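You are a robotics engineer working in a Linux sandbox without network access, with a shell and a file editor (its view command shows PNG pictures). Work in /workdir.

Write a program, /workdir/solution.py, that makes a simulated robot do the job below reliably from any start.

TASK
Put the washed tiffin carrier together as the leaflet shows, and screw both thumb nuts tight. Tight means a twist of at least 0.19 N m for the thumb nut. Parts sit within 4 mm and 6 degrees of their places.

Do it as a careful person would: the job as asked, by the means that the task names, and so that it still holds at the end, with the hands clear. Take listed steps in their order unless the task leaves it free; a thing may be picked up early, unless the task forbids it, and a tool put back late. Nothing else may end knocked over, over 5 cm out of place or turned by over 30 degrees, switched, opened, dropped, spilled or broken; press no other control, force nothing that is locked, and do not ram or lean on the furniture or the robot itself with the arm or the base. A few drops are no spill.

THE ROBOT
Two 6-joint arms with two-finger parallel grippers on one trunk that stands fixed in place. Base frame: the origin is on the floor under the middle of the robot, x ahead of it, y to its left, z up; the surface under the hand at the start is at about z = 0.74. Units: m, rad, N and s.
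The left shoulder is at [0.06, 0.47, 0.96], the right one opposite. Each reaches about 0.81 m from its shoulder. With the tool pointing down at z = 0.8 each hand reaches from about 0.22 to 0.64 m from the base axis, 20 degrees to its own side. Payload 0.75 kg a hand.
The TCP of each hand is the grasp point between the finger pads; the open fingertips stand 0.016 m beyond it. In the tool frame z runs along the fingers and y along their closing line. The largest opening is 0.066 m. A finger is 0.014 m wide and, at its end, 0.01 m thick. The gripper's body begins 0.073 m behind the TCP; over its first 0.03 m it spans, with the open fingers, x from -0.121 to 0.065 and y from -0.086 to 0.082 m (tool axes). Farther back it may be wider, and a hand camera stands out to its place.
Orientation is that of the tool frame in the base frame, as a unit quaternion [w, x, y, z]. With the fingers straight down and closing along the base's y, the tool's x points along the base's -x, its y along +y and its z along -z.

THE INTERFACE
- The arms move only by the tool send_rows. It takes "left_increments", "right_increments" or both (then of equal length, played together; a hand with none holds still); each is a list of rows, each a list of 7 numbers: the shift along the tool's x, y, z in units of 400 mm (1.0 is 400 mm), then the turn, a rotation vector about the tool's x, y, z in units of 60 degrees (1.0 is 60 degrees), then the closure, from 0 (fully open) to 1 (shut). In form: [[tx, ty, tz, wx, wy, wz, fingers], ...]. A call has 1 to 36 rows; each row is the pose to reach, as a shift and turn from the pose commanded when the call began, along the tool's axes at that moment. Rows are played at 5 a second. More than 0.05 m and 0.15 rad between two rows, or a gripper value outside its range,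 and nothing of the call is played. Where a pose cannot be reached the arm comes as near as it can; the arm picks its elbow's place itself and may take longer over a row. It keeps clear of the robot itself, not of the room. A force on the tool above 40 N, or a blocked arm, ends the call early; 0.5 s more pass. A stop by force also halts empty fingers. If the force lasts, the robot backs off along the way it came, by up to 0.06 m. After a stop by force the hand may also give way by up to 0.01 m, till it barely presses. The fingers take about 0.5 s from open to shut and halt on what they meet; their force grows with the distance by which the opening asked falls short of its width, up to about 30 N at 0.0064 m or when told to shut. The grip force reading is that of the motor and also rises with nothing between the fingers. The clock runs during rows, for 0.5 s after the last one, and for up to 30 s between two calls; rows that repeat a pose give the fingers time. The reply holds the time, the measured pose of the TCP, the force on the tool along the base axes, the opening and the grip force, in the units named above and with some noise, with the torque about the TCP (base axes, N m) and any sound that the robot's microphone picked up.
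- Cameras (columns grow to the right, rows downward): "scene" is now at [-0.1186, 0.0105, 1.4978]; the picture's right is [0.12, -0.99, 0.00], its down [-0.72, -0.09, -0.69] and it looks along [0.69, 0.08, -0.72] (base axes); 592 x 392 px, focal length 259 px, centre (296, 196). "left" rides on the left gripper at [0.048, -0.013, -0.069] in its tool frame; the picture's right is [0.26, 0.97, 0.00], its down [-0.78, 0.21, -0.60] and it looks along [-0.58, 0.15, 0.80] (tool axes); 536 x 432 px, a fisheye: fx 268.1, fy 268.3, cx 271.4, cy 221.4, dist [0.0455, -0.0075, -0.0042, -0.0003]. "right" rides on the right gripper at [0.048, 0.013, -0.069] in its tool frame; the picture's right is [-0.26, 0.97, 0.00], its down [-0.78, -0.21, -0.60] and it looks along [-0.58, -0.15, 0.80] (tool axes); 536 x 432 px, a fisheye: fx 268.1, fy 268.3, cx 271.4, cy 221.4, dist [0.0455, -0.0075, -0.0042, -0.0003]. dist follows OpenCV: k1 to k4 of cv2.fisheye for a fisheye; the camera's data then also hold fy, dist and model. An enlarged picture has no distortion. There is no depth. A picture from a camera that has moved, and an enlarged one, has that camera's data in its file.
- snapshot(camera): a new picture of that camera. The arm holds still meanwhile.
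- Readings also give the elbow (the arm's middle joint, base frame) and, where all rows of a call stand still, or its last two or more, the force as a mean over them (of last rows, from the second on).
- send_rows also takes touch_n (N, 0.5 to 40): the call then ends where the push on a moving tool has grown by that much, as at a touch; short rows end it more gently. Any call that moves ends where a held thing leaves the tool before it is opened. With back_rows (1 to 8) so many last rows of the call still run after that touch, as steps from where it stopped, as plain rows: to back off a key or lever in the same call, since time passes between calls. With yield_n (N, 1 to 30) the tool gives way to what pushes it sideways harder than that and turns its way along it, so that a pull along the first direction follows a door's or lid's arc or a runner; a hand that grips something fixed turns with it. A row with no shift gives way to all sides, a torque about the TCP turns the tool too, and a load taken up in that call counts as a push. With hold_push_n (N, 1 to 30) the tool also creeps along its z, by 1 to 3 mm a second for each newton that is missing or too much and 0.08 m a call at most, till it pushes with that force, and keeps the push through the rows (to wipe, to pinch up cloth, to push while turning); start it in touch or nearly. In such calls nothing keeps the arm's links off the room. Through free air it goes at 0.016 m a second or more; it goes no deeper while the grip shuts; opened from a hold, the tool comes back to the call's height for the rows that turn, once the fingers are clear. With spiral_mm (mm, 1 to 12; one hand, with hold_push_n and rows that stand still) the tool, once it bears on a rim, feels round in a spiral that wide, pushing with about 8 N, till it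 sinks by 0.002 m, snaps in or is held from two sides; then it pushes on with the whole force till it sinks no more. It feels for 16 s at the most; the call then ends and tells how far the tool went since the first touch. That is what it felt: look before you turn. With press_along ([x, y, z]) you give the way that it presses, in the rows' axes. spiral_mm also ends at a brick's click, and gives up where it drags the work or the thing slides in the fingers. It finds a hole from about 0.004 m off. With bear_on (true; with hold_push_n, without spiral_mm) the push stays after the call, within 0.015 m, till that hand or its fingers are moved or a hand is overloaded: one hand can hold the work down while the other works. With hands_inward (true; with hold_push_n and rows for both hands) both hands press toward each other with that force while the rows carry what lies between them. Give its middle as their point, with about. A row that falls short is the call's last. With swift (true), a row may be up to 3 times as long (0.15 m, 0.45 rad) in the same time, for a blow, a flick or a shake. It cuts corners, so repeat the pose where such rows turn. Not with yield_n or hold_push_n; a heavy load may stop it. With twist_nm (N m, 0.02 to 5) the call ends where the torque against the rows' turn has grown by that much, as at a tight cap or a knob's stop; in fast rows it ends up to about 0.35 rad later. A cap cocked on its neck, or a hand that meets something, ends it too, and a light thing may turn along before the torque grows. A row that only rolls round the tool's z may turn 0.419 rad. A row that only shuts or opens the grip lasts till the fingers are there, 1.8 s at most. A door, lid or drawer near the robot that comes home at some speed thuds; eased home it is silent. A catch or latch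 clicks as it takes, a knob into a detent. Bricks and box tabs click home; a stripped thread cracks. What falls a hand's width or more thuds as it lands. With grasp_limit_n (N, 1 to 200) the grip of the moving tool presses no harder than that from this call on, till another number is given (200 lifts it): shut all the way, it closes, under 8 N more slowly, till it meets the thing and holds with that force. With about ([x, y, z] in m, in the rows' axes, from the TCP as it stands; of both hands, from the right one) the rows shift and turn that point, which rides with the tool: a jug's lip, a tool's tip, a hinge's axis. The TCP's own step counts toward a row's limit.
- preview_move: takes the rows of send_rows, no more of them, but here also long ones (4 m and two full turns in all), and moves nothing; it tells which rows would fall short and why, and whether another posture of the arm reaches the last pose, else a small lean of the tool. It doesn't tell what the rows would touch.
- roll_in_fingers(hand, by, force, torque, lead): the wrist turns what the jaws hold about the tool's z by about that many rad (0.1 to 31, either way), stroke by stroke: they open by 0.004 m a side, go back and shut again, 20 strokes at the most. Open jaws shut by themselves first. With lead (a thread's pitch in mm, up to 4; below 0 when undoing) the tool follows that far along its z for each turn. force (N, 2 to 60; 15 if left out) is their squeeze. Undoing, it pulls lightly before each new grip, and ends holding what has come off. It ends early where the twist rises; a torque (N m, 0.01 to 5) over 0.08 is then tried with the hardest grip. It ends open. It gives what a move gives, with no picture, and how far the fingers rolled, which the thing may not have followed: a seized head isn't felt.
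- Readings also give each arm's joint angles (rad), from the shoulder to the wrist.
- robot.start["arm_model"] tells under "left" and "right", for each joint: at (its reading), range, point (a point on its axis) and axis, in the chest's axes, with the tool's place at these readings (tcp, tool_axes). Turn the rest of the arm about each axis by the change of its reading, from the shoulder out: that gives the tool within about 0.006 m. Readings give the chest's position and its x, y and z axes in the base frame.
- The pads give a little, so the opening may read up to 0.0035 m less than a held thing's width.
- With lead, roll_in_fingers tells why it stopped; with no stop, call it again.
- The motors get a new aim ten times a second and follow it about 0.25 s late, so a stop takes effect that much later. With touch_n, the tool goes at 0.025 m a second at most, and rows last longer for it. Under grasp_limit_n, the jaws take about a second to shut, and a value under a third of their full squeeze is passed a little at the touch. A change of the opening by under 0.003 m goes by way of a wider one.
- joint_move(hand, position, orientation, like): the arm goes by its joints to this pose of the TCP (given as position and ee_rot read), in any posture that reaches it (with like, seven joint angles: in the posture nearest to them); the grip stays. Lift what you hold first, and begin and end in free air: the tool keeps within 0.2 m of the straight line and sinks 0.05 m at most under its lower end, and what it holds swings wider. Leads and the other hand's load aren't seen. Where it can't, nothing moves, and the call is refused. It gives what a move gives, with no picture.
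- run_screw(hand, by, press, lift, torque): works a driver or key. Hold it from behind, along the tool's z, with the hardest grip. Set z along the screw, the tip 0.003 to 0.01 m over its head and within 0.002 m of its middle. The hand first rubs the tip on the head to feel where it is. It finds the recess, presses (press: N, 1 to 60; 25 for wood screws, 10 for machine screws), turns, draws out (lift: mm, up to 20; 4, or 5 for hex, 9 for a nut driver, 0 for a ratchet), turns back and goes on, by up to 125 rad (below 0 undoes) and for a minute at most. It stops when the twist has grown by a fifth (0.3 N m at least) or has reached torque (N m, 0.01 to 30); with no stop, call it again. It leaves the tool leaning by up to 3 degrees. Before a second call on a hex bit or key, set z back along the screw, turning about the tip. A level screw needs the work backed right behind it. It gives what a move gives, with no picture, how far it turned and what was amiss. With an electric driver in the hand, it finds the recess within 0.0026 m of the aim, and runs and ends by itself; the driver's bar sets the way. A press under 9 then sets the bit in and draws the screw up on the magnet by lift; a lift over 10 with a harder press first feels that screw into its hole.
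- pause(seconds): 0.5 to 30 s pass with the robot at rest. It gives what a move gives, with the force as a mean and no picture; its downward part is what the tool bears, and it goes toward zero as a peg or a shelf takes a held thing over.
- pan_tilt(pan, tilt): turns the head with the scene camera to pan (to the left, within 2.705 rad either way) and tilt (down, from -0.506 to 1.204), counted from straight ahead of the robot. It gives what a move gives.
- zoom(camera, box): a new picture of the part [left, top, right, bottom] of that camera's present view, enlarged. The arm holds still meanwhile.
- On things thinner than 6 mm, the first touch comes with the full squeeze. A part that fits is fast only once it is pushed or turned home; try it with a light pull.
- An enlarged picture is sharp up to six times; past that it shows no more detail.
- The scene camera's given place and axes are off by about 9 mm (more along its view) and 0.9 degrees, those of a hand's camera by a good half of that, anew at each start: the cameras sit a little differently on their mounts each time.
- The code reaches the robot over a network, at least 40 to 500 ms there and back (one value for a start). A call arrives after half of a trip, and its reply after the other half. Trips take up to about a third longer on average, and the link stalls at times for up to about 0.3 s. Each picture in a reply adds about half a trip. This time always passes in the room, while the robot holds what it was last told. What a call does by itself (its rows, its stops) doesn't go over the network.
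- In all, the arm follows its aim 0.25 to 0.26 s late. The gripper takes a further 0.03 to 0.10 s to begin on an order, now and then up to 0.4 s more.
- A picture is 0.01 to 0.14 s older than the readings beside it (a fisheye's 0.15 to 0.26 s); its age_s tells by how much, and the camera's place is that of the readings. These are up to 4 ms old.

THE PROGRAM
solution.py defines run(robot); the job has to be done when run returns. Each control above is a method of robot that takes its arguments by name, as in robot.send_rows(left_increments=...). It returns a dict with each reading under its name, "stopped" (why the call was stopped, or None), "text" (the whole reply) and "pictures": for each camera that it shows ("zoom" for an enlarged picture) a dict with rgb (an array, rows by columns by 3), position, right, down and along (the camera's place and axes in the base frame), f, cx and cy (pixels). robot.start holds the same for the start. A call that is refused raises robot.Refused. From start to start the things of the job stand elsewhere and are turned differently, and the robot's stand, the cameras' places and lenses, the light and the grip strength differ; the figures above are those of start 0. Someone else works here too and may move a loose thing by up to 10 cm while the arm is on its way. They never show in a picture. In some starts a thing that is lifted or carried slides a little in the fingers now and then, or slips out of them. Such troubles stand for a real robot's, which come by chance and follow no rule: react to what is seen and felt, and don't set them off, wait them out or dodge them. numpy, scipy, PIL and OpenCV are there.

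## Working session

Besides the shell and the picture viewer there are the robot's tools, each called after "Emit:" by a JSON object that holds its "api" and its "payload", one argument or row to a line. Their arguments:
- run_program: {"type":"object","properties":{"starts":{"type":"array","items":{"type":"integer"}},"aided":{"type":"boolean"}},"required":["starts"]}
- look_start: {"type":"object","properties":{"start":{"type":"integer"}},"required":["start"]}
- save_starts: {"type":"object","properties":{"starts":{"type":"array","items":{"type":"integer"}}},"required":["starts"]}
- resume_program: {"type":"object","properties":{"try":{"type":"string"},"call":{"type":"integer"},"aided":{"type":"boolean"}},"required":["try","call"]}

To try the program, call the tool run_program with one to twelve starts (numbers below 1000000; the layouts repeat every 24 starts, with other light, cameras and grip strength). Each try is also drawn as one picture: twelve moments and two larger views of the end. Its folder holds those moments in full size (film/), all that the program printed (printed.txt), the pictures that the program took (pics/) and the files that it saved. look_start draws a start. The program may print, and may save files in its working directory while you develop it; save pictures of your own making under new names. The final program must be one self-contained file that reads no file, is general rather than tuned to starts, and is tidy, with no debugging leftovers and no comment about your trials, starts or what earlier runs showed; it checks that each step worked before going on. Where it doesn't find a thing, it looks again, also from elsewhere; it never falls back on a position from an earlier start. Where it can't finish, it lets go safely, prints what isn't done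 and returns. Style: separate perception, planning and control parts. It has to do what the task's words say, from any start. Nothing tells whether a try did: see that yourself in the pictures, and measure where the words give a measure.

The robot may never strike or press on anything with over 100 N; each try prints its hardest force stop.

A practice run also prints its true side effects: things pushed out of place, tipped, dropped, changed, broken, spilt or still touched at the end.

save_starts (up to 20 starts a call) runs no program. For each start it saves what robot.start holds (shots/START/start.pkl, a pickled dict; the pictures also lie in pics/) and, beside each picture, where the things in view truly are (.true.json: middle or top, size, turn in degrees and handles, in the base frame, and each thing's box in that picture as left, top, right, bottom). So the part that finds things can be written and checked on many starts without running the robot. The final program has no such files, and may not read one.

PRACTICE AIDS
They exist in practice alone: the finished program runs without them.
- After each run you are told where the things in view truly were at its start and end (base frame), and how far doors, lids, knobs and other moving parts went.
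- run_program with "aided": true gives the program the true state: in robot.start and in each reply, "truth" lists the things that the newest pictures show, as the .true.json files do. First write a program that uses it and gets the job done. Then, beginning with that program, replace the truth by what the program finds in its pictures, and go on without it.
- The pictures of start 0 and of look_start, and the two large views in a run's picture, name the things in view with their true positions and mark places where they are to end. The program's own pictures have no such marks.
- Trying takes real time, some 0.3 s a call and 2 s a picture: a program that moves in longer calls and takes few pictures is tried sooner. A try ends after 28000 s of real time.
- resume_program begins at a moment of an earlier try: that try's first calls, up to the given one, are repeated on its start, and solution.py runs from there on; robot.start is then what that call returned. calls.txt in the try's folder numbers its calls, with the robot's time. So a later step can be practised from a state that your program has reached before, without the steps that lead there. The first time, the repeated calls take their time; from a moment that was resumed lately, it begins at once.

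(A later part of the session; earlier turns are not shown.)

```bash
cd /workdir; cat dev/p5_arm.py dev/p4_linkage.py
```

```text
from p3_parts import *  #DEV
from p4_linkage import *  #DEV

# ======================================================================================
# Control 1: one arm. It learns from its camera where its tool truly is, and leads its
# soft joints by as much as weight and friction hold them back.
# ======================================================================================


class Trouble(Exception):
    """A step did not work out."""


class Link:
    """The robot's controls, with the newest readings."""

    def __init__(self, robot):
        self.robot, self.readings = robot, dict(robot.start)

    def call(self, control, **arguments):
        try:
            reply = getattr(self.robot, control)(**arguments)
        except self.robot.Refused as refusal:
            raise Trouble(f"{control} was refused: {refusal}")
        self.readings.update(reply)
        self.calls = getattr(self, 'calls', 0) + 1  #DEV
        return reply


class ReadingError:
    """The nudge from the tool's read pose to its true one, as a Gaussian process over the postures."""

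    DEVIATIONS = np.r_[[1.2 * DEG] * 3, [2.5 * DEG] * 3,           # offsets of the joints
                       0.15 * DEG, 0.15 * DEG, 1.5 * DEG,          # their give under weight, per N m
                       0.01, 0.01, 0.004, 0.2 * DEG, 0.2 * DEG, DEG,   # offset of the scene camera's frame
                       [MM] * 3, [0.3 * DEG] * 3]                  # error left in the hand camera's mount
    LOCAL = np.diag(np.r_[[1.2 * MM] * 3, [0.3 * DEG] * 3] ** 2)

    def __init__(self, linkage):
        self.linkage = linkage
        self.postures, self.rows, self.errors, self.noises = [], [], [], []
        self.load = 0.0
        self.weights = np.zeros(len(self.DEVIATIONS))

    def features(self, q):
        jacobian, tool = self.linkage.jacobian(q), self.linkage.tool(q)
        rigid = np.tile(np.eye(6), q.shape[:-1] + (1, 1))
        rigid[..., :3, 3:] = np.swapaxes(cross(np.eye(3), tool[..., None, :3, 3]), -1, -2)
        own = np.zeros_like(rigid)
        own[..., :3, :3] = own[..., 3:, 3:] = tool[..., :3, :3]
        give = (jacobian * self.linkage.weight(q, self.load)[..., None, :])[..., [1, 2, 4]]
        return np.concatenate([jacobian, give, rigid, own], -1) * self.DEVIATIONS

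    def _local(self, postures):
        return np.kron(np.exp(-np.linalg.norm(postures[:, None] - self.postures, axis=-1) / 0.6), self.LOCAL)

    def learn(self, q, error, noise):
        self.postures.append(q), self.rows.extend(self.features(q)), self.errors.extend(error), self.noises.append(noise)
        rows = np.array(self.rows)
        self._inverse = np.linalg.inv(rows @ rows.T + self._local(np.array(self.postures)) + block_diag(*self.noises))
        self._pulls = self._inverse @ self.errors
        self.weights = rows.T @ self._pulls

    def at(self, q):
        """The expected nudge for each of the postures."""
        nudge = self.features(q) @ self.weights
        if self.postures:
            apart = np.linalg.norm(q[..., None, :] - np.array(self.postures), axis=-1)
            nudge += np.exp(-apart / 0.6) @ self._pulls.reshape(-1, 6) @ self.LOCAL
        return nudge

    def covariance(self, q):
        rows = self.features(q)
        prior = rows @ rows.T + self.LOCAL
        if not self.postures:
            return prior
        between = rows @ np.array(self.rows).T + self._local(q[None])
        return prior - between @ self._inverse @ between.T


class Arm:
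    SAG = np.array([0, 2.9, 3.0, 11, 10, 0]) * 1e-3                # rad per N m of weight
    FRICTION = np.array([5.2, 3.0, 3.0, 2.5, 2.2, 4.8]) * 1e-3     # rad
    LOAD_FRICTION = np.array([0, 1.4, 1.6, 2.5, 0, 0]) * 1e-3      # rad per N m of weight

    def __init__(self, link, name):
        self.link, self.name, self.side = link, name, 1 if name == "left" else -1
        self.linkage = Linkage(link.readings["arm_model"][name], link.readings["chest position"])
        self.error = ReadingError(self.linkage)
        self.given_mount = self.mount = inverse(self.reading) @ View(link.readings["pictures"][name]).given
        self.command, self.closure = None, 0.0      # the command is None while it is not known
        self.held, self.in_hand = None, None

    @property
    def reading(self):
        w, x, y, z = self.link.readings[self.name + "_ee_rot"]
        return pose(self.link.readings[self.name + "_position"], Rotation.from_quat([x, y, z, w]).as_matrix())

    @property
    def opening(self):
        return max(0.0, self.link.readings[self.name + "_gripper_width"])

    @property
    def twist(self):
        """The torque that works against a roll of the tool, with the wrist's own friction."""
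        return -float(self.reading[:3, 2] @ self.link.readings[self.name + "_wrist_torque"])

    @property
    def joints(self):
        return self.linkage.joints(self.reading)

    @property
    def pose(self):
        return self.pose_at(self.joints)

    def pose_at(self, q):
        """Where the tool truly is at these joint readings."""
        return nudged(self.linkage.tool(q), self.error.at(q))

    def joints_for(self, goal):
        """The joint readings at which the tool truly is at the goal."""
        q = self.linkage.joints(goal)
        for _ in range(2):
            q = self.linkage.joints(nudged(goal, -self.error.at(q)))
        return q

    def hand(self, opening=None):
        return hand_shape(round((self.opening if opening is None else opening) / MM), self.side)

    def solids(self, q=None, opening=None):
        """The hand, the forearm and the upper arm in the present posture, or in any number of others."""
        q = np.atleast_2d(self.joints if q is None else q)
        elbow, wrist, _, axes = self.linkage.chain(q)
        links = [pose(elbow, axes_from(axes[:, 1], unit(end - elbow))) for end in (wrist, self.linkage.shoulder)]
        return [Node(place, self.hand(opening)) for place in self.pose_at(q)] + [Node(place, LINK) for place in np.concatenate(links)]

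    def fix_command(self):
        """Makes the commanded pose known exactly, by commanding outright the one that holds the arm where it is."""
        q = self.joints
        self.command = self.linkage.tool(q + self.SAG * self.linkage.weight(q, self.error.load))
        x, y, z, w = Rotation.from_matrix(self.command[:3, :3]).as_quat().tolist()
        self.link.call("joint_move", hand=self.name, position=self.command[:3, 3].tolist(), orientation=[w, x, y, z],
                       like=list(self.link.readings[self.name + "_joint angles"]))

    def play(self, commands, closures=None, **options):
        """Sends the poses as rows, with the present closure unless one is given for each."""
        closures = np.full(len(commands), self.closure) if closures is None else np.array(closures, float)
        for chunk in np.array_split(np.arange(len(commands)), 1 + (len(commands) - 1) // 36):
            relative = inverse(self.command) @ commands[chunk]
            rows = np.c_[relative[:, :3, 3] / 0.4, rotvec(relative) / (60 * DEG), closures[chunk]]
            reply = self.link.call("send_rows", **{self.name + "_increments": rows.tolist()}, **options)
            self.command, self.closure = commands[chunk[-1]], closures[chunk[-1]]
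            if self.held:
                self.held.pose = self.pose @ self.in_hand
            if reply["stopped"]:
                self.command = None
                raise Trouble(f"the {self.name} arm was stopped: {reply['stopped']}")

    def follow(self, path, speed=0.16, **options):
        """Runs from the present posture through the postures of the path, and eases in at its end."""
        path = np.r_[self.joints[None], path]
        path = resampled(path, np.abs(np.diff(path, axis=0)).max(1) / 0.02)
        tools = self.linkage.tool(path)
        steps = difference(tools[1:], tools[:-1])
        lengths = np.maximum(np.linalg.norm(steps[:, :3], axis=1) / (0.2 * speed), np.linalg.norm(steps[:, 3:], axis=1) / 0.11)
        rows = resampled(path, lengths, ease=True)[1:]
        moves = np.diff(np.r_[path[:1], rows], axis=0)
        sliding = np.sign(moves) * (np.abs(rows - path[0]).max(0) > 0.0008)
        rows, sliding = np.r_[rows, rows[-1:], rows[-1:]], np.r_[sliding, sliding[-1:], np.zeros((1, 6))]
        weight = self.linkage.weight(rows, self.error.load)
        leads = self.SAG * weight + sliding * (self.FRICTION + self.LOAD_FRICTION * np.abs(weight))
        self.play(self.linkage.tool(rows + leads), **options)

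    def straight(self, start, goal):
        """The postures along a straight line between two poses."""
        step = difference(goal, start)
        count = int(max(norm(step[:3]) / 0.01, norm(step[3:]) / 0.1)) + 1
        return self.joints_for(nudged(start, np.outer(np.arange(1, count + 1) / count, step)))

    def move(self, *goals, speed=0.06):
        path = np.concatenate([self.straight(*leg) for leg in zip((self.pose,) + goals, goals)])
        if self.linkage.room(path).min() < 0:
            raise Trouble(f"the {self.name} arm cannot reach that far")
        self.follow(path, speed)

    def grip(self, opening, **options):
        self.closure = float(np.clip(1 - opening / WIDEST, 0, 1))
        self.play(np.array([self.command] * 2), **options)

    def feel_for_hole(self):
        """Presses what the hand holds straight down and feels round till it sinks."""
        self.link.call("send_rows", **{self.name + "_increments": [[0, 0, 0, 0, 0, 0, self.closure]] * 4},
                       hold_push_n=4, spiral_mm=5, press_along=(-self.command[2, :3]).tolist())
        self.fix_command()
        self.held.pose = self.pose @ self.in_hand

    def hold(self, part):
        """Notes that the hand now carries the part, or nothing."""
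        self.error.load = part.kind.mass if part else 0.0
        self.held, self.in_hand = part, part and inverse(self.pose) @ part.pose


def resampled(path, lengths, ease=False):
    """Points along a path whose legs have these lengths, at most one unit apart."""
    along = np.r_[0, np.cumsum(lengths + 1e-9)]
    if ease:
        count = int(along[-1]) + 4
        pace = np.minimum(1, np.minimum(0.45 * np.arange(1, count + 1), 0.3 * np.arange(count, 0, -1) - 0.15))
        marks = np.r_[0, np.cumsum(pace)] / pace.sum() * along[-1]
    else:
        marks = np.union1d(along, np.arange(along[-1]))
    return np.stack([np.interp(marks, along, values) for values in path.T], 1)
from p1_geometry import *  #DEV

# ======================================================================================
# The arm's kinematics, for any number of postures at once.
# ======================================================================================

JOINTS = [0, 1, 3, 4, 5, 6]       # the readings list one more joint, which is fixed


def turns(axis, angles):
    """Rotations about the x, y or z axis (0, 1 or 2)."""
    result, i, j = np.zeros(np.shape(angles) + (3, 3)), NEXT[axis], LAST[axis]
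    result[..., axis, axis] = 1
    result[..., i, i] = result[..., j, j] = np.cos(angles)
    result[..., j, i] = np.sin(angles)
    result[..., i, j] = -result[..., j, i]
    return result


class Linkage:
    """Waist, shoulder, elbow and a spherical wrist. Angles about upright axes count counter-clockwise."""

    def __init__(self, model, chest):
        points, at = np.array(model["point"])[JOINTS], np.array(model["at"])[JOINTS]
        self.sense = np.ones(6)
        self.sense[[0, 3, 5]] = np.sign(model["axis"][0][2])
        self.range = np.sort(np.array(model["range"])[JOINTS] * self.sense[:, None], 1)
        self.shoulder = points[1] + chest
        upper = points[2] - points[1]
        self.upper, self.fore, self.hand = norm(upper), norm(points[4] - points[2]), norm(model["tcp"] - points[4])
        self.crook = np.arctan2(upper @ heading(at[0] * self.sense[0]), upper[2]) - at[1]

    def chain(self, q):
        """Elbow, wrist, tool pose and the six joint axes."""
        q = np.asarray(q, float)
        waist = turns(2, q[..., 0])
        fore = waist @ turns(1, q[..., 1] + q[..., 2])
        rolled = fore @ turns(2, q[..., 3])
        hand = rolled @ turns(1, q[..., 4]) @ turns(2, q[..., 5])
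        elbow = self.shoulder + self.upper * (waist @ turns(1, q[..., 1] + self.crook))[..., 2]
        wrist = elbow + self.fore * fore[..., 2]
        axes = np.stack([waist[..., 2], waist[..., 1], waist[..., 1], fore[..., 2], rolled[..., 1], hand[..., 2]], -2)
        return elbow, wrist, pose(wrist + self.hand * hand[..., 2], hand), axes

    def tool(self, q):
        return self.chain(q)[2]

    def _motions(self, q, points):
        """How each of the points moves per radian of each joint: [..., point, joint, axis]."""
        elbow, wrist, _, axes = self.chain(q)
        shoulder = np.broadcast_to(self.shoulder, elbow.shape)
        pivots = np.stack([shoulder, shoulder, elbow, wrist, wrist, wrist], -2)
        return cross(axes[..., None, :, :], points[..., None, :] - pivots[..., None, :, :]), axes

    def jacobian(self, q):
        """The nudge of the tool per radian of each joint, one column a joint."""
        motions, axes = self._motions(q, self.tool(q)[..., None, :3, 3])
        return np.swapaxes(np.concatenate([motions[..., 0, :, :], axes], -1), -1, -2)

    def weight(self, q, load=0.0):
        """The torque in each joint that holds up the arm and a load (kg) at the tool."""
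        elbow, wrist, tool, _ = self.chain(q)
        centres = np.stack([0.3 * self.shoulder + 0.7 * elbow, 0.45 * elbow + 0.55 * wrist,
                            tool[..., :3, :] @ (-0.02, 0, -0.115, 1), tool[..., :3, 3]], -2)
        masses = np.array([0.8, 0.75, 0.7, load])[:, None] * (np.arange(6) < np.array([2, 3, 6, 6])[:, None])
        return 9.81 * (self._motions(q, centres)[0][..., 2] * masses).sum(-2)

    def joints(self, tool):
        """The elbow-up posture that reaches the pose, or comes nearest to it."""
        wrist = tool[..., :3, 3] - self.hand * tool[..., :3, 2] - self.shoulder
        distance = np.linalg.norm(wrist, axis=-1)
        bend = np.arccos(((distance ** 2 - self.upper ** 2 - self.fore ** 2) / (2 * self.upper * self.fore)).clip(-1, 1))
        lean = np.arccos(wrist[..., 2] / distance) - np.arctan2(self.fore * np.sin(bend), self.upper + self.fore * np.cos(bend))
        waist = np.arctan2(wrist[..., 1], wrist[..., 0])
        rest = np.swapaxes(turns(2, waist) @ turns(1, lean + bend), -1, -2) @ tool[..., :3, :3]
        return np.stack([waist, lean - self.crook, bend + self.crook, np.arctan2(rest[..., 1, 2], rest[..., 0, 2]),
                         np.arccos(rest[..., 2, 2].clip(-1, 1)), np.arctan2(rest[..., 2, 1], -rest[..., 2, 0])], -1)

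    def room(self, q):
        """How far a posture is from the joints' limits, the stretched elbow and the straight wrist, in rad."""
        low, high = self.range.T.copy()
        low[[2, 3, 4]], high[3] = (self.crook + 0.25, -1.9, 0.1), 1.9
        return np.minimum(q - low, high - q).min(-1)
```

```bash
cd /workdir; cat dev/p6_scene.py
```

```text
from p3_parts import *  #DEV
from contextlib import contextmanager
from itertools import permutations

# ======================================================================================
# Perception 3: what lies where. The scene camera, set level by the board, gives the frame
# in which everything is placed.
# ======================================================================================


class Part(Node):
    """One part of the carrier; its pose is None until it has been found."""

    def __init__(self, kind):
        super().__init__(None, kind.shape)
        self.kind, self.name, self.colour = kind, kind.name, None
        self.seat, self.seated = None, False        # its place in the frame's axes, and whether it is there
        self.twist = 0.0                            # with which a nut has been tightened

    def lose(self):
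        """Forgets where the part is."""
        self.pose, self.seated, self.twist = None, False, 0.0

    def belief(self, shift, turn):
        """As spread; a round part keeps its turn about its own axis, which no picture shows."""
        spin = np.r_[0, 0, 0, self.pose[:3, 2]] * self.kind.round / (0.1 * DEG)
        return spread(shift, turn) + np.outer(spin, spin)


class Scene:
    def __init__(self):
        self.trunk = Node(pose(), trunk_shape())
        self.board, self.leaflet = Node(None, board_shape()), Node(None, leaflet_shape())
        self.frame, self.lid, self.handle = Part(FRAME), Part(LID), Part(HANDLE)
        self.tins, self.nuts = [Part(TIN) for _ in range(3)], [Part(NUT) for _ in range(2)]
        self.parts = [*self.tins, self.lid, self.frame, self.handle, *self.nuts]

    def solids(self, *left_out):
        return [node for node in (self.trunk, self.leaflet, *self.parts) if node.pose is not None and node not in left_out]

    def board_margin(self, points):
        """How far inside the board's rim the points lie."""
        return (BOARD_SIZE[:2] / 2 - np.abs(apply(inverse(self.board.pose), points)[..., :2])).min(-1)

    def table_margin(self, points):
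        """How far inside that part of the table the points lie which is sure to be there, going by the board."""
        return (BOARD_SIZE[:2] / 2 + (0, 0.2) - np.abs(apply(inverse(self.board.pose), points)[..., :2])).min(-1)

    def level(self, points, margin=0.0):
        """The height of the board or the table under the points."""
        return TABLE_TOP + BOARD_SIZE[2] * (self.board_margin(points) > -margin)

    def headroom(self, points):
        """How far the points stay above the board and the table."""
        return (points[..., 2] - self.level(points, 2 * MM)).min(-1)

    def set_order(self, tins):
        """Gives each part its seat, with the tins in this order from the bottom up."""
        self.tins = tins
        for layer, part in enumerate([*tins, self.lid]):
            part.seat = pose(EZ * (BASE_TOP + layer * TIN_PITCH))
        self.handle.seat = shifted(self.lid.seat, EZ * 10 * MM)

    def sequence(self):
        return [*self.tins, self.lid, self.handle, *self.nuts]

    @contextmanager
    def foreseen(self, station, part):
        """For a while sets the scene as it will be at the part's turn, with the frame at the station."""
        present, sequence = {other: other.pose for other in self.parts}, self.sequence()
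        self.frame.pose = station
        for earlier in sequence[:sequence.index(part)]:
            if earlier.kind is not NUT:
                earlier.pose = station @ earlier.seat
        try:
            yield
        finally:
            for other, place in present.items():
                other.pose = place

    def work_area(self):
        reach = BOARD_SIZE[:2] / 2 + 0.11
        return np.maximum(self.board.pose[:2, 3] - reach, (TRUNK_FRONT, -1)), self.board.pose[:2, 3] + reach

    def follow_frame(self):
        """Puts the seated parts where the frame now stands."""
        for part in self.parts:
            if part.seated:
                part.pose = self.frame.pose @ part.seat

    def on_rim(self, part):
        """Whether the part may be propped on the board's rim."""
        margins = self.board_margin(apply(part.pose, part.shape.skin))
        return margins.min() < 4 * MM and margins.max() > -4 * MM and self.board_margin(part.pose[:3, 3]) < 0.015

    def resting_belief(self, part, shift=0.02):
        rise, tilt = (5 * MM, 0.5 * BOARD_SIZE[2] / part.shape.radius) if self.on_rim(part) else (1 * MM, 0)
        return part.belief((shift, shift, rise), np.array([1, 1, 20]) * DEG + tilt)

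    def off_seat(self, part):
        """How far the part is from its seat, in the frame's axes, apart from turns that leave it the same."""
        off = inverse(self.frame.pose @ part.seat) @ part.pose
        return off[:3, 3], max(tilt_of(off), 0 if part.kind.round else abs(wrap(yaw_of(off), np.pi)))

    def over_frame(self, place):
        if self.frame.pose is None:
            return False
        x, y, z = apply(inverse(self.frame.pose), place[:3, 3])
        return np.hypot(x, y) < ROD_X + 0.01 and z > BASE_TOP / 2

    def sits_right(self, part):
        shift, turn = self.off_seat(part)
        return norm(shift) < 3.5 * MM and turn < (12 if part.kind is NUT else 4) * DEG

    def overlaps(self, part):
        """Whether the part, as placed, would run through something else."""
        middle = apply(part.pose, part.shape.skin.mean(0))
        return any(clearance(part, other) < -3 * MM or
                   (isinstance(other, Part) and norm((other.pose[:3, 3] - middle)[:2]) < 0.6 * other.shape.radius
                    and other.kind in (TIN, LID, NUT))
                   for other in self.solids(part))


def seat_play(part):
    """How firmly a seated part keeps its place in the frame."""
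    return spread(mm(0.4, 0.4, 2) if part.kind is NUT else 1.2 * MM, np.array([1.5, 1.5, 1]) * DEG)


def clearance(a, b):
    """The gap between two things, or some lower bound of it if they are far apart."""
    far = norm(a.pose[:3, 3] - b.pose[:3, 3]) - a.shape.radius - b.shape.radius
    return far if far > 0.03 else a.shape.distance(apply(inverse(a.pose) @ b.pose, b.shape.skin))


SLACK = 2       # pixels by which an edge may be off in a coarse search


def spots_between(low, high, step):
    counts = np.ceil((np.array(high) - low) / step).astype(int)
    x, y = (low[k] + (np.arange(counts[k]) + 0.5) / counts[k] * (high[k] - low[k]) for k in (0, 1))
    return grid(x, y, 0, 0, 0, 0)[:, :3]


def sweep(view, shape, stances, spots, cell, slack):
    """Slides the shape's outline round each spot in each stance; returns (score, stance, spot), the best first."""
    found, middle = [], shape.skin.mean(0)
    for spot in spots:
        if not view.busy(spot, 0.55 * cell + shape.radius, slack):
            continue
        offsets = grid(*[span(0.55 * cell, slack / view.scale(spot))] * 2, 0, 0, 0, 0)[:, :3]
        centre = spot + EZ * middle[2]
        shifts = view.project(centre + offsets) - view.project(centre)
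        for stance in stances:
            thing = Node(shifted(stance, spot), shape)
            outline = Outline(view, thing, (), gap=view.scale(spot) * min(shape.radius / 8, 0.02), margin=-60)
            if len(outline) > 12:
                scores = outline.slid(shifts, slack)
                found.append((scores.max(), stance, spot + offsets[scores.argmax()]))
    return sorted(found, key=lambda entry: -entry[0])


def support(views, thing, screens):
    """The share of the thing's outlines that the pictures bear out, and how much of them there is to see."""
    outlines = [Outline(view, thing, screens) for view in views]
    seen = sum(len(outline) for outline in outlines)
    return sum(outline.support() * len(outline) for outline in outlines) / max(seen, 1), seen


def in_sight(view, thing, screens):
    """Whether most of what the thing would show lies in the picture and is not hidden."""
    return len(Outline(view, thing, screens)) > 0.7 * len(Outline(view, thing, (), margin=-1000))


def best_fit(views, thing, starts, belief, screens, reaches=(8, 4, 2)):
    """Fits the thing from each of the starts, with the belief that belief(thing) gives; it stays where it fits best."""
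    fits = []
    for start in starts:
        thing.pose = start
        adjust(views, [thing], {thing: belief(thing)}, screens, reaches)
        fits.append((support(views, thing, screens)[0], thing.pose))
    thing.pose = max(fits, key=lambda entry: entry[0])[1]


def refit(views, part, belief, screens):
    """Searches round the pose of a part that may have slid or turned, and moves it only if that fits better."""
    starts = [part.pose]
    likeliest_step(views, [part], part, np.linalg.inv(belief), screens)
    starts.append(part.pose)
    if part.kind is TIN:
        part.pose = starts[0]
        best_step(views, [part], part, np.outer(span(8 * DEG, 0.5 * DEG), np.r_[0, 0, 0, part.pose[:3, 2]]), 3, screens)
        starts[0] = part.pose
    best_fit(views, part, starts, lambda _: belief, screens, (6, 2))


def nut_attitudes(scene, view, nut):
    """The poses in which a nut may lie and still show in the same place."""
    middle = EZ * 10 * MM
    stances, pixel = NUT.stances(45 * DEG), view.project(apply(nut.pose, middle))
    heights = stances[:, 2] @ np.r_[middle, 1] + scene.level(nut.pose[:3, 3])
    if scene.on_rim(nut):
        leans = grid((20 * DEG, 65 * DEG), 0, np.arange(8) * 45 * DEG, 0, 0, 0)[:, :3]
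        stances = np.r_[stances, pose(rotation=rot(leans * EZ) @ rot(leans * EX))]
        heights = np.r_[heights, np.full(len(leans), TABLE_TOP + 18 * MM)]
    return [pose(view.on_level(pixel, height) - stance[:3, :3] @ middle, stance[:3, :3]) for stance, height in zip(stances, heights)]


def plain_attitude(scene, view, place):
    """A nut's pose, stood upright on the board or the table if it nearly is, and otherwise spun so that its x axis is level."""
    axis, middle = place[:3, 2], EZ * NUT_MIDDLE
    if tilt_of(place) > 11 * DEG:
        return pose(place[:3, 3], axes_from(cross(axis, unit(cross(EZ, axis))), axis))
    standing_on = lambda height: view.on_level(view.project(apply(place, middle)), height + NUT_MIDDLE) - middle
    return pose(standing_on(scene.level(standing_on(TABLE_TOP + BOARD_SIZE[2]), 7 * MM)))


def settle(scene, views, part, screens):
    """Fits a part that is known within a centimetre or so; returns how well it fits."""
    scale = min(view.scale(part.pose[:3, 3]) for view in views)
    if part.kind in (TIN, FRAME):
        adjust(views, [part], {part: spread((0.01, 0.01, 1e-4), 1e-3)}, screens, reaches=(8 * MM * scale, 3 * MM * scale))
        best_step(views, [part], part, grid(span(2 * MM, 2 * MM), span(2 * MM, 2 * MM), 0, 0, 0, span(90 * DEG, DEG)), 2, screens)
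    turns = span(9 * DEG, 1.5 * DEG) if part.kind is HANDLE else 0
    best_step(views, [part], part, grid(span(9 * MM, 1.5 * MM), span(9 * MM, 1.5 * MM), 0, 0, 0, turns), 2, screens)
    starts = nut_attitudes(scene, views[0], part) if part.kind is NUT and scale > 1500 else [part.pose]
    best_fit(views, part, starts, scene.resting_belief, screens, (max(5, 2.5 * MM * scale), 3, 2))
    fit, seen = support(views, part, screens)
    if part.kind is NUT:
        part.pose = plain_attitude(scene, views[0], part.pose)
    return fit * min(1.0, seen / (0.6 * support(views, part, ())[1] + 1))


def likely_places(scene, view, kind, area, screens, count):
    """Up to count poses, the best first, in which the picture may show a part of this kind."""
    cell = min(0.1, 0.25 * (view.eye[2] - TABLE_TOP))
    spots = spots_between(*area, cell)
    spots[:, 2] = scene.level(spots)
    stances = kind.stances(12 * DEG if kind is HANDLE else 45 * DEG if kind is NUT else np.pi)
    found, tried, fits = sweep(view, kind.mark, stances, spots, cell, SLACK), [], []
    for score, stance, spot in found:
        if score < max(0.3, 0.5 * found[0][0]) or len(fits) == count:
            break
        if any(norm(spot - other) < 0.02 and (kind is NUT or abs(tilt - tilt_of(stance)) < 0.1) for other, tilt in tried):
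            continue
        tried.append((spot, tilt_of(stance)))
        part = Part(kind)
        part.pose = shifted(stance, view.on_level(view.project(spot), scene.level(spot)))
        if not scene.overlaps(part):
            fits.append((settle(scene, [view], part, screens), part.pose))
    print('   likely', kind.name, [(round(f, 2), round(tilt_of(p) / DEG)) for f, p in fits])  #DEV
    return [place for fit, place in sorted(fits, key=lambda entry: -entry[0]) if fit > 0.4]


def rough_board(view):
    """The board's pose, from where the colour that prevails in front of the robot is densest."""
    step, top = 0.01, TABLE_TOP + BOARD_SIZE[2]
    points = np.stack([*np.mgrid[0.05:0.95:step, -0.7:0.7:step], np.full((90, 140), top)], -1)
    tints = chroma(view.colours(view.project(points)))
    central = tints[(np.abs(points[..., :2] - (0.45, -0.04)) < (0.1, 0.2)).all(-1)]
    alike = np.abs(tints - np.median(central.real) - 1j * np.median(central.imag)) < 0.1
    density = cv2.blur(alike.astype(np.float32), tuple(int(n) for n in BOARD_SIZE[1::-1] / step))
    return pose(points[density > 0.99 * density.max()].mean(0))


def place_trunk(view, trunk):
    """Fits the robot's trunk to the nearest long edge that runs across the picture."""
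    steps = grid(span(0.04, MM), 0, 0, 0, 0, span(2 * DEG, 0.25 * DEG))
    scores = Outline(view, trunk, ()).scores(inverse(view.camera.pose) @ nudged(pose(), steps), 0)
    if scores.max() > 0.35:
        trunk.pose = nudged(pose(), steps[np.argmax(np.minimum(scores, 0.35) - steps[:, 0])])
        adjust([view], [trunk], {trunk: spread((0.01, 1e-4, 1e-4), (1e-4, 1e-4, 0.03))}, reaches=(3, 2))


def wall_colour(view, tin, screens):
    """The colour of the tin's outside."""
    facing = np.arctan2(*(view.eye - tin.pose[:3, 3])[1::-1])
    points = np.array([tin.pose[:3, 3] + 61 * MM * heading(facing + turn) + EZ * height
                       for turn in span(1.1, 0.05) for height in mm(12, 30, 35, 40)])
    return np.median(view.colours(view.project(points[~hidden_by(screens, view.eye, points)])), axis=0)


def chroma(colours):
    """Colours as complex numbers: the angle is the hue and the length the saturation."""
    return colours @ np.exp(2j * np.pi / 3 * np.arange(3)) / (colours.max(-1) + 5)


def hue_gap(part, other):
    return 0.0 if part.colour is None else abs(np.angle(chroma(part.colour) / chroma(other.colour)))


def stacking_order(view, leaflet, tins):
    """The tins from the bottom up, by which colour is drawn right above which on the leaflet."""
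    low_left, low_right, _, high_left = apply(leaflet.pose, LEAFLET_FACE)
    up, across = np.mgrid[0.02:0.98:300j, 0.02:0.98:420j][..., None]
    colours = view.colours(view.project(low_left + up * (high_left - low_left) + across * (low_right - low_left)))
    white_balance = 200 / np.median(colours, axis=(0, 1))
    drawn, real = chroma(colours * white_balance), chroma(np.array([tin.colour for tin in tins]) * white_balance)
    misses = np.abs(np.angle(drawn[..., None] / real))
    vivid = (np.abs(drawn) > 0.17) & (misses.min(-1) < 35 * DEG)
    patches = [cv2.erode((vivid & (misses.argmin(-1) == k)).astype(np.uint8), np.ones((2, 5))) for k in range(len(tins))]
    above = lambda low, high: sum(int((patches[low][:-rise] & patches[high][rise:]).sum()) for rise in range(2, 10))
    votes = {order: min(above(*pair) for pair in zip(order, order[1:])) for order in permutations(range(len(tins)))}
    best, second = sorted(votes, key=votes.get, reverse=True)[:2]
    print('votes', votes[best], votes[second])  #DEV
    return [tins[k] for k in best] if votes[best] > 2 * votes[second] + 20 else None
```

```bash
cd /workdir; cat dev/p7_eyes.py; cat dev/p3_parts.py
```

```text
from p5_arm import *  #DEV
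from p6_scene import *  #DEV

# ======================================================================================
# Perception 4: taking pictures, and keeping the scene and the arms' true places up to date.
# ======================================================================================

import devtools as DEV  #DEV
GOOD_FIT = 0.58         # the least support of a part that is there


class Eyes:
    def __init__(self, link, scene, arms):
        self.link, self.scene, self.arms = link, scene, arms
        self.whole = None

    def _with_arms(self, view, *left_out):
        view.screens = view.screens + [node for arm in self.arms if arm not in left_out for node in arm.solids()]
        return view

    def _snapshot(self, name, camera=None):
        return View(self.link.call("snapshot", camera=name)["pictures"][name], camera, name)

    def face_table(self, pan):
        self.link.call("pan_tilt", pan=pan, tilt=0.85)
        self.whole = self._snapshot("scene")

    def _zoom(self, camera, box):
        return self.link.call("zoom", camera=camera, box=[float(edge) for edge in box])["pictures"]["zoom"]

    def close_up(self, things, wide=None):
        """An enlarged picture of the things, from the head or from the hand that took the wide picture."""
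        wide = wide or self.whole
        pixels = wide.project(np.concatenate([apply(thing.pose, thing.shape.skin) for thing in things]))
        half = wide.size / 2 * np.clip(((np.ptp(pixels, axis=0) * 1.1 + 14) / wide.size).max(), 1 / 6 if wide is self.whole else 1 / 3, 1)
        middle = np.clip((pixels.min(0) + pixels.max(0)) / 2, half, wide.size - half)
        view = View(self._zoom(wide.name, np.r_[middle - half, middle + half]), wide.camera)
        view.screens = wide.screens
        return self._with_arms(view) if wide is self.whole else view

    def overview(self):
        """Two enlarged pictures side by side, which together show the table."""
        width, height = self.whole.size / 3
        bottom = np.clip(self.whole.project(apply(self.scene.trunk.pose, (TRUNK_FRONT, 0, TRUNK_TOP)))[1] + 4, height, 3 * height)
        boxes = [np.array([left, bottom - height, left + width, bottom]) for left in (0.5 * width, 1.5 * width)]
        tiles = [self._zoom("scene", box) for box in boxes]
        gains = [self.whole.rgb[top:low, left:right].mean((0, 1)) / tile["rgb"].mean((0, 1))
                 for tile, (left, top, right, low) in zip(tiles, np.round(boxes).astype(int))]
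        joined = np.hstack([tile["rgb"] * gain for tile, gain in zip(tiles, gains)])
        return self._with_arms(View(dict(tiles[0], rgb=joined), self.whole.camera))

    def find_furniture(self, overview):
        """Finds the board, sets the scene camera level by it and by the parts on it, and finds the leaflet."""
        scene, board, leaflet = self.scene, self.scene.board, self.scene.leaflet
        large = [*scene.tins, scene.lid, scene.frame]
        board.pose = rough_board(self.whole)
        place_trunk(self.whole, scene.trunk)
        best_step([self.whole], [board], board, grid(*[span(0.03, 0.005)] * 2, 0, 0, 0, span(12 * DEG, DEG)), 2, [scene.trunk])
        self.level_camera(overview, [], (12, 8, 5, 3, 2))
        self.search(overview, large, scene.work_area())
        self.level_camera(overview, [part for part in large if part.pose is not None and scene.board_margin(part.pose[:3, 3]) > 0.02],
                          (8, 5, 3, 2))
        spots = spots_between((0.6, -0.5), (1.0, 0.5), 0.1) + EZ * TABLE_TOP
        stances = about_z(span(12 * DEG, 3 * DEG))
        leaflet.pose = shifted(*sweep(self.whole, leaflet.shape, stances, spots, 0.1, 2)[0][1:])
        adjust([self.whole], [leaflet], {leaflet: spread((0.05, 0.05, MM), (0.003, 0.003, 0.1))}, reaches=(5, 3, 2))
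        return min(support([overview], board, scene.solids())[0], support([self.whole], leaflet, [])[0])

    def level_camera(self, view, parts, reaches):
        """Moves the scene camera till the board, and these parts on it, lie flat at the board's height."""
        things, trunk = [self.scene.board, *parts], self.scene.trunk
        beliefs = {thing: spread((0.05, 0.05, 1e-4), (1e-4, 1e-4, 0.1)) for thing in things}
        flat = {thing: upright(*thing.pose[:2, 3], TABLE_TOP + BOARD_SIZE[2], yaw_of(thing.pose)) for thing in things}
        fringe = Rider(view.camera, inverse(view.camera.pose) @ shifted(trunk.pose, EX * 5 * MM), trunk.shape)
        adjust([view], things, {**beliefs, view.camera: spread(0.009, DEG)}, [fringe], reaches, {**flat, view.camera: view.given})
        place_trunk(self.whole, trunk)

    def search(self, view, parts, area):
        """Looks for the parts in one picture, and checks each likely place in a close-up."""
        scene, wide = self.scene, view if view.name else None
        for part in parts:
            part.pose = None
        for screen in scene.solids() + view.screens:
            view.blank(screen, SLACK)
        for kind in dict.fromkeys(part.kind for part in parts):
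            wanted, found = [part for part in parts if part.kind is kind], Part(kind)
            for found.pose in likely_places(scene, view, kind, area, scene.solids(), len(wanted) + 3):
                if not wanted or scene.overlaps(found):
                    continue
                near = self.close_up([found], wide)
                fit = settle(scene, [near], found, scene.solids())
                print(f'  {kind.name} sweep 0.00 fit {fit:.2f}', found.pose[:3, 3].round(3), round(tilt_of(found.pose) / DEG))  #DEV
                DEV.show(near, [found], scene.solids(), 'found')  #DEV
                if fit > GOOD_FIT:
                    found.colour = wall_colour(near, found, scene.solids()) if kind is TIN else None
                    part = min(wanted, key=lambda part: hue_gap(part, found))
                    part.pose, part.colour = found.pose, found.colour
                    wanted.remove(part)
                    view.blank(part, SLACK)

    def hand_view(self, arm):
        """A picture from the hand, with its camera placed as the arm believes."""
        view = self._snapshot(arm.name, Node(arm.pose @ arm.mount))
        own_hand = hand_shape(round(arm.opening / MM), arm.side, camera=False)
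        view.screens.append(Rider(view.camera, inverse(arm.mount), own_hand))
        return self._with_arms(view, arm)

    def examine(self, arm, part):
        """Places a part as the hand before it sees it, seeking round about if need be; tells whether it was found."""
        spot = part.pose[:2, 3]
        found = self.observe([arm], [part])[0] > GOOD_FIT
        if part.kind is NUT:
            near = self.close_up([part], self.hand_view(arm))
            fit = settle(self.scene, [near], part, self.scene.solids(part))
            DEV.log('nut', '%.2f' % fit, part.pose[:3, 3].round(3), part.pose[:3, 2].round(2)); DEV.truth('nut', near=part.pose); DEV.show(near, [part], [], 'nut')  #DEV
            found = fit > GOOD_FIT
        if not found:
            self.search(self.hand_view(arm), [part], (spot - 0.13, spot + 0.13))
        return part.pose is not None

    def find_stack(self, overview):
        """Follows the frame, with the parts that sit in it, to where it now stands, and notes those that have gone."""
        scene = self.scene
        top = [part for part in [*scene.tins, scene.handle] if part.seated][-1]
        stack, known = [scene.frame] + [part for part in scene.parts if part.seated], scene.frame.pose
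        for reach in (0.01, 0.13):
            spot = known[:3, 3]
            stances = nudged(pose(EZ * top.seat[2, 3], scene.frame.pose[:3, :3]), grid(0, 0, 0, 0, 0, span(6 * reach, 6 * DEG)))
            spots = spots_between(spot[:2] - reach, spot[:2] + reach, 0.1) + EZ * spot[2]
            for _, stance, spot in sweep(overview, top.shape, stances, spots, min(0.1, 2 * reach), SLACK)[:1]:
                scene.frame.pose = pose(spot, stance[:3, :3])
            scene.follow_frame()
            near, ties = self.close_up(stack), {part: Rider(scene.frame, part.seat, part.shape) for part in stack[1:]}
            adjust([near], stack, {scene.frame: scene.resting_belief(scene.frame), **{part: seat_play(part) for part in ties}},
                   scene.solids(), (12, 6, 3, 2), ties)
            fit = support([near], top, scene.solids())[0]
            DEV.show(near, stack, [], 'stack'); DEV.log('stack at', scene.frame.pose[:3, 3].round(3), '%.2f' % fit)  #DEV
            if fit > GOOD_FIT:
                for nut in scene.nuts:
                    if nut.seated and in_sight(near, nut, scene.solids()) and support([near], nut, scene.solids())[0] < 0.45:
                        nut.lose()
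                return scene.follow_frame()
            scene.frame.pose = known
        scene.follow_frame()
        for part in scene.sequence()[scene.sequence().index(top):]:
            part.lose()
        raise Trouble(f"the frame was not found with its {top.name} on it")

    def find_on_frame(self, part):
        """Looks whether the part has come to rest on the frame, in its seat or where it was last seen."""
        scene = self.scene
        starts = [scene.frame.pose @ part.seat] + [part.pose] * (part.pose is not None)
        near = self.close_up([Node(start, part.shape) for start in starts])
        best_fit([near], part, starts, lambda part: part.belief(4 * MM, 5 * DEG), scene.solids(part), (12, 6, 3, 2))
        DEV.show(near, [part], scene.solids(part), 'onframe'); DEV.log('on frame', part.name, support([near], part, scene.solids(part)), scene.off_seat(part))  #DEV
        if support([near], part, scene.solids(part))[0] > GOOD_FIT + 0.1:
            part.seated = scene.sits_right(part)
        else:
            part.lose()

    def find_mount(self, arm):
        """Finds where the hand's camera sits, from how it sees the fingers."""
        view = self._snapshot(arm.name, Node(arm.given_mount))
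        fingers = Node(pose(), finger_edges(round(arm.opening / MM, 1)))
        best_step([view], [fingers], view.camera, grid(span(0.012, 0.002), span(0.012, 0.002), span(0.015, 0.003), 0, 0, 0), 3)
        adjust([view], [fingers], {view.camera: spread(0.005, 0.5 * DEG)}, reaches=(6, 3, 2), before={view.camera: arm.given_mount})
        arm.mount = view.camera.pose
        DEV.show(view, [fingers], [], 'mount')  #DEV
        DEV.log('mount', arm.name, DEV.fmt(difference(arm.mount, arm.given_mount)), support([view], fingers, [])[0])  #DEV
        return support([view], fingers, [])[0]

    def observe(self, arms, focus=(), head=False):
        """Fits the hands' cameras and the parts in focus to new pictures, and teaches the arms where they are.

        The parts in focus are left placed just as the first hand sees them. Returns how well each of them fits.
        """
        DEV.dump('observe', arms=arms, focus=focus, head=head)  #DEV
        scene, carried = self.scene, [arm.held for arm in self.arms if arm.held]
        views = [self.hand_view(arm) for arm in arms]
        views += [self.close_up(focus[:1], view) for view in views[1:]] + ([self.close_up(focus)] if head else [])
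        standing = [scene.board] + scene.solids(scene.trunk, *carried)
        before = {node: node.pose for node in standing + carried + [view.camera for view in views]}
        beliefs = {node: spread(mm(2, 2, 1), np.array([0.4, 0.4, 1]) * DEG) for node in standing}
        beliefs.update({part: scene.resting_belief(part, 5 * MM) for part in [scene.frame, *focus] if part in standing})
        for part in scene.parts:
            if part.seated:
                before[part], beliefs[part] = Rider(scene.frame, part.seat, part.shape), seat_play(part)
        for arm, view in zip(arms, views):
            to_camera = lever(view.eye - arm.pose[:3, 3])
            covariance = to_camera @ (2 * arm.error.covariance(arm.joints)) @ to_camera.T
            load = [Rider(view.camera, inverse(arm.mount) @ arm.in_hand, arm.held.shape)] if arm.held else []
            likeliest_step([view], standing, view.camera, covariance, [scene.trunk, *load])
            beliefs[view.camera] = np.linalg.inv(covariance)
            for rider in load:
                before[arm.held], arm.held.pose = rider, rider.pose
        beliefs.update({part: part.belief(3 * MM, 4 * DEG) for part in carried})
        adjust(views, standing + carried, beliefs, [scene.trunk], (6, 3), before)
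        for part in carried:
            refit(views, part, beliefs[part], scene.solids(part))
        covariances = adjust(views, standing + carried, beliefs, [scene.trunk], (3, 2)[not carried:], before)
        fits = [support(views, part, scene.solids(part))[0] for part in focus]
        for view in views: DEV.show(view, standing + carried, [scene.trunk], 'obs')  #DEV
        for arm, view in zip(arms, views):
            seen = [support([view], node, scene.solids(node)) for node in standing]
            borne_out = sum(fit * count for fit, count in seen)
            tool = view.camera.pose @ inverse(arm.mount)
            DEV.log('obs', arm.name, 'surprise', DEV.fmt(difference(tool, arm.pose)), 'fit %.2f of %d' % (borne_out / (1 + sum(c for _, c in seen)), sum(c for _, c in seen)), np.round(fits, 2))  #DEV
            if borne_out > 0.45 * sum(count for _, count in seen) + 20:
                to_tool = lever(tool[:3, 3] - view.eye)
                noise = to_tool @ covariances[view.camera] @ to_tool.T + np.linalg.inv(spread(0.5 * MM, 0.15 * DEG))
                arm.error.learn(arm.joints, difference(tool, arm.reading), noise)
        as_seen = arms[0].pose @ arms[0].mount @ inverse(views[0].camera.pose) if not carried else pose()
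        seen = [part for part, fit in zip(focus, fits) if fit > GOOD_FIT]
        seen += [scene.frame] * any(part.seated for part in seen)
        for node in sorted(standing, key=lambda node: isinstance(before[node], Rider)):
            expected = before[node]
            node.pose = as_seen @ node.pose if node in seen else expected.pose if isinstance(expected, Rider) else expected
        for arm in self.arms:
            arm.hold(arm.held)
        return fits
from p2_vision import *  #DEV

# ======================================================================================
# Perception 2: the shapes of the carrier's parts, of the furniture and of the hands.
# A part's frame lies in the middle of its underside, with x through its two holes.
# ======================================================================================

ROD_X, ROD_TOP, BASE_TOP = 74.1 * MM, 181 * MM, 5 * MM
RIM_TOP, LUG_LOW, TIN_PITCH = 54.3 * MM, 40 * MM, 50 * MM
LID_TOP, KNOB_TOP = 9 * MM, 32 * MM
FOOT_TOP, BAR_Z = 3 * MM, 61.7 * MM
NUT_TOP, NUT_MIDDLE, NUT_RADIUS, NUT_GRIP = 17 * MM, 11.5 * MM, 12.7 * MM, 23 * MM
THREAD_START, THREAD_END, THREAD_PITCH = 175 * MM, 168 * MM, 1 * MM
BOARD_SIZE = np.array([0.36, 0.66, 0.01])
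TABLE_TOP, TRUNK_FRONT, TRUNK_TOP = 0.74, 0.15, 0.89
LEAFLET_FACE = np.array([(-0.0965, 0.21, 0.009), (-0.0965, -0.21, 0.009), (0.056, -0.21, 0.265), (0.056, 0.21, 0.265)])
FINGER_TIP, WIDEST = 17 * MM, 66 * MM


def mm(*values):
    return np.array(values, float) * MM


def base_shape():
    shape = Shape()
    shape.circle(EZ * BASE_TOP, 63.9 * MM)
    shape.cylinder((0, 0), 63.4 * MM, 0, 4.7 * MM)
    return shape


def frame_shape():
    shape = base_shape()
    for k in (1, -1):
        rod = EX * k * ROD_X
        shape.path([mm(k * 64, 11, 5), mm(k * 84, 11, 5), mm(k * 84, -11, 5), mm(k * 64, -11, 5)])
        shape.limb(rod + mm(0, 0, 8), rod + mm(0, 0, 164), 2.65 * MM)
        shape.limb(rod + mm(0, 0, 166), rod + mm(0, 0, 180), 3.0 * MM, weight=3)
        shape.circle(rod + EZ * ROD_TOP, 2.3 * MM, weight=2)
        shape.cylinder(rod[:2], 2.4 * MM, 0, ROD_TOP - 0.5 * MM)
        shape.box(mm(k * 64, -10.6, 0), mm(k * 83.6, 10.6, 4.6))
    return shape


def tin_shape():
    shape = Shape()
    shape.circle(EZ * RIM_TOP, 57.05 * MM, shade=-1)
    shape.circle(EZ * RIM_TOP, 60.85 * MM, shade=1, weight=0.5)
    shape.limb(mm(0, 0, 8), mm(0, 0, 40), 60.25 * MM)
    for z in (19.3, 25.3):
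        for k in (1, -1):
            shape.circle(mm(0, 0, z - 1.3 * k), 60.25 * MM, shade=k, weight=0.5, side=EZ)
    shape.cylinder((0, 0), 58.8 * MM, 3 * MM, 53.5 * MM, lid=False)
    for k in (1, -1):
        lug = EX * k * ROD_X + mm(0, 0, 43.9)
        shape.circle(lug, 4.5 * MM, weight=3)
        shape.circle(lug, 9 * MM, weight=3, arc=np.arccos(k) + np.array([-2.4, 2.4]))
        shape.cylinder(lug[:2], 8.6 * MM, LUG_LOW + 2.5 * MM, 43.4 * MM)
    return shape


def lid_shape():
    shape = Shape()
    shape.circle(EZ * LID_TOP, 61 * MM, shade=-1)
    for z in (18, 30.3):
        shape.circle(mm(0, 0, z), 11.85 * MM, shade=CONTOUR, weight=2)
    shape.limb(mm(0, 0, 18), mm(0, 0, 30), 11.85 * MM, shade=1, weight=2)
    shape.cylinder((0, 0), 11.4 * MM, LID_TOP, 30 * MM)
    shape.cylinder((0, 0), 60.5 * MM, 5.5 * MM, LID_TOP - 0.4 * MM)
    return shape


def handle_shape():
    shape = Shape()
    for k in (1, -1):
        shape.path([mm(k * 38, 13, 3), mm(k * 86, 13, 3), mm(k * 86, -13, 3), mm(k * 38, -13, 3)])
        shape.circle(EX * k * ROD_X + EZ * FOOT_TOP, 4.05 * MM, weight=2)
        shape.path([mm(k * 36.5, 13, 4), mm(k * 36.5, 13, 72), mm(k * 36.5, -13, 72), mm(k * 36.5, -13, 4)], weight=0.6)
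        shape.path([mm(k * 34.2, 13, 4), mm(k * 34.2, 13, 72), mm(k * 34.2, -13, 72), mm(k * 34.2, -13, 4)], weight=0.6)
        shape.box(mm(k * 34.5, -12.7, 0), mm(k * 36.2, 12.7, 71.7))
        shape.box(mm(k * 36.2, -12.7, 0), mm(k * 85.7, 12.7, 2.7))
    shape.limb(mm(-33, 0, 0) + EZ * BAR_Z, mm(33, 0, 0) + EZ * BAR_Z, 7.7 * MM, shade=1, weight=2)
    shape.hull([mm(x, 7.3 * np.cos(a), 7.3 * np.sin(a)) + EZ * BAR_Z for x in (34, -34) for a in np.arange(12) * 30 * DEG])
    return shape


def nut_shape():
    shape = Shape(spacing=0.6 * MM, mesh=4 * MM)
    for z in (5.5, 16.7):
        shape.circle(mm(0, 0, z), NUT_RADIUS, shade=CONTOUR)
    shape.limb(mm(0, 0, 6), mm(0, 0, 16), NUT_RADIUS + 0.2 * MM, shade=1)
    shape.circle(EZ * NUT_TOP, 3.3 * MM, shade=1, weight=3)
    shape.circle(mm(0, 0, 0), 3.3 * MM, shade=1)
    shape.circle(mm(0, 0, 0.2), 7.5 * MM, shade=CONTOUR)
    shape.limb(mm(0, 0, 0.5), mm(0, 0, 5), 7.5 * MM, shade=1)
    shape.cylinder((0, 0), 12.2 * MM, 5.8 * MM, 16.6 * MM)
    shape.cylinder((0, 0), 7.1 * MM, 0.4 * MM, 5.8 * MM)
    return shape


def board_shape():
    """The board's frame lies in the middle of its top."""
    shape = Shape(spacing=3 * MM, mesh=0.1)
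    shape.path([BOARD_SIZE * (x, y, 0) / 2 for x, y in ((1, 1), (-1, 1), (-1, -1), (1, -1), (1, 1))])
    shape.box(BOARD_SIZE * (-0.49, -0.49, -1), BOARD_SIZE * (0.49, 0.49, -0.1))
    return shape


def leaflet_shape():
    shape = Shape(spacing=3 * MM, mesh=20 * MM)
    middle = LEAFLET_FACE.mean(0)
    for a, b in zip(LEAFLET_FACE, np.roll(LEAFLET_FACE, 1, 0)):
        shape.line(a, b, side=unit(middle - (a + b) / 2), shade=1)
    inset = LEAFLET_FACE * (1, 0.99, 0.99) + mm(2, 0, 0)
    shape.hull(np.r_[inset, [mm(x, y, 0) for x in (-94, 96) for y in (208, -208)]])
    return shape


def trunk_shape():
    shape = Shape(spacing=3 * MM, mesh=20 * MM)
    shape.line((TRUNK_FRONT, -0.35, TRUNK_TOP), (TRUNK_FRONT, 0.35, TRUNK_TOP))
    shape.box((0.08, -0.56, 0.72), (TRUNK_FRONT, 0.56, TRUNK_TOP))
    return shape


class Kind:
    """A sort of part. Its rests are the poses in which it lies still on a level spot at the origin,
    each with the turn after which it looks the same again (0 if it is round). It is sought by its mark."""

    def __init__(self, name, mass, shape, *rests, mark=None):
        self.name, self.mass, self.shape, self.rests, self.mark = name, mass, shape, rests, mark or shape
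        self.round = not rests[0][1]

    def stances(self, step, spin=False):
        """The rests at all the turns that look different; with spin, a round rest is turned too."""
        return np.concatenate([about_z(np.arange(0, (period or (2 * np.pi if spin else step)) - 1e-6, step)) @ rest
                               for rest, period in self.rests])


def on_side(angle, height, shift):
    return pose((0, shift, height), rot(EX * angle))


FRAME = Kind("frame", 0.35, frame_shape(), (pose(), np.pi), mark=base_shape())
TIN = Kind("tin", 0.12, tin_shape(), (pose(), np.pi))
LID = Kind("lid", 0.06, lid_shape(), (pose(), 0))
HANDLE = Kind("handle", 0.06, handle_shape(), (pose(), np.pi), (on_side(90 * DEG, 13 * MM, 30 * MM), 2 * np.pi))
NUT = Kind("nut", 0.01, nut_shape(), (pose(), 0), (on_side(45 * DEG, 5.3 * MM, 8 * MM), 2 * np.pi),
           (on_side(90 * DEG, NUT_RADIUS, 11 * MM), 2 * np.pi))


@lru_cache(None)
def finger_edges(opening_mm):
    """The fingers' outline as the camera on the same hand sees it."""
    shape = Shape()
    tip_out, tip_in, root_out, root_in = mm(6.35, 2, 17.15), mm(-3.4, -0.1, 17.15), mm(14.4, 19.75, -23), mm(-25.2, 6, -43)
    for k in (1, -1):
        on = lambda p: (p + mm(0, opening_mm / 2, 0)) * (1, k, 1)
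        shape.line(on(tip_out), on(0.1 * tip_out + 0.9 * root_out), side=k * EY, shade=1)
        shape.line(on(tip_in), on(root_in), side=-k * EY, shade=1)
        shape.line(on(tip_out * (1, 0, 1)), on(tip_in), side=-k * EY, shade=1)
    return shape


@lru_cache(None)
def hand_shape(opening_mm, side, camera=True):
    """The gripper in the tool frame; side is +1 for the left hand and -1 for the right one."""
    shape = Shape(mesh=12 * MM)
    finger = [(7, -0.5, 18), (-4.5, -0.5, 18), (7, 3, 18), (-4.5, 3, 18), (17, 22, -28), (-20, 22, -28),
              (-31, 4, -55), (-31, 30, -55), (22, 4, -50), (22, 28, -50), (-31, 4, -74), (-31, 30, -74), (18, 30, -74)]
    for k in (1, -1):
        shape.hull([mm(x, k * (y + opening_mm / 2), z) for x, y, z in finger])
    shape.box(mm(-36, -86, -100), mm(26, 86, -73))
    shape.box(mm(-40, -38, -150), mm(34, 38, -100))
    shape.box(mm(-121, -22, -140), mm(-36, 22, -73))
    shape.box(mm(-26, -34, -225), mm(26, 34, -150))
    if camera:
        shape.box(mm(26, -13 * side - 15, -100), mm(66, -13 * side + 15, -64))
    return shape


def link_shape():
    """The upper arm or the forearm, along z from the elbow."""
    shape = Shape(mesh=25 * MM)
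    shape.cylinder((0, 0), 0.042, -0.03, 0.32)
    return shape


LINK = link_shape()
```

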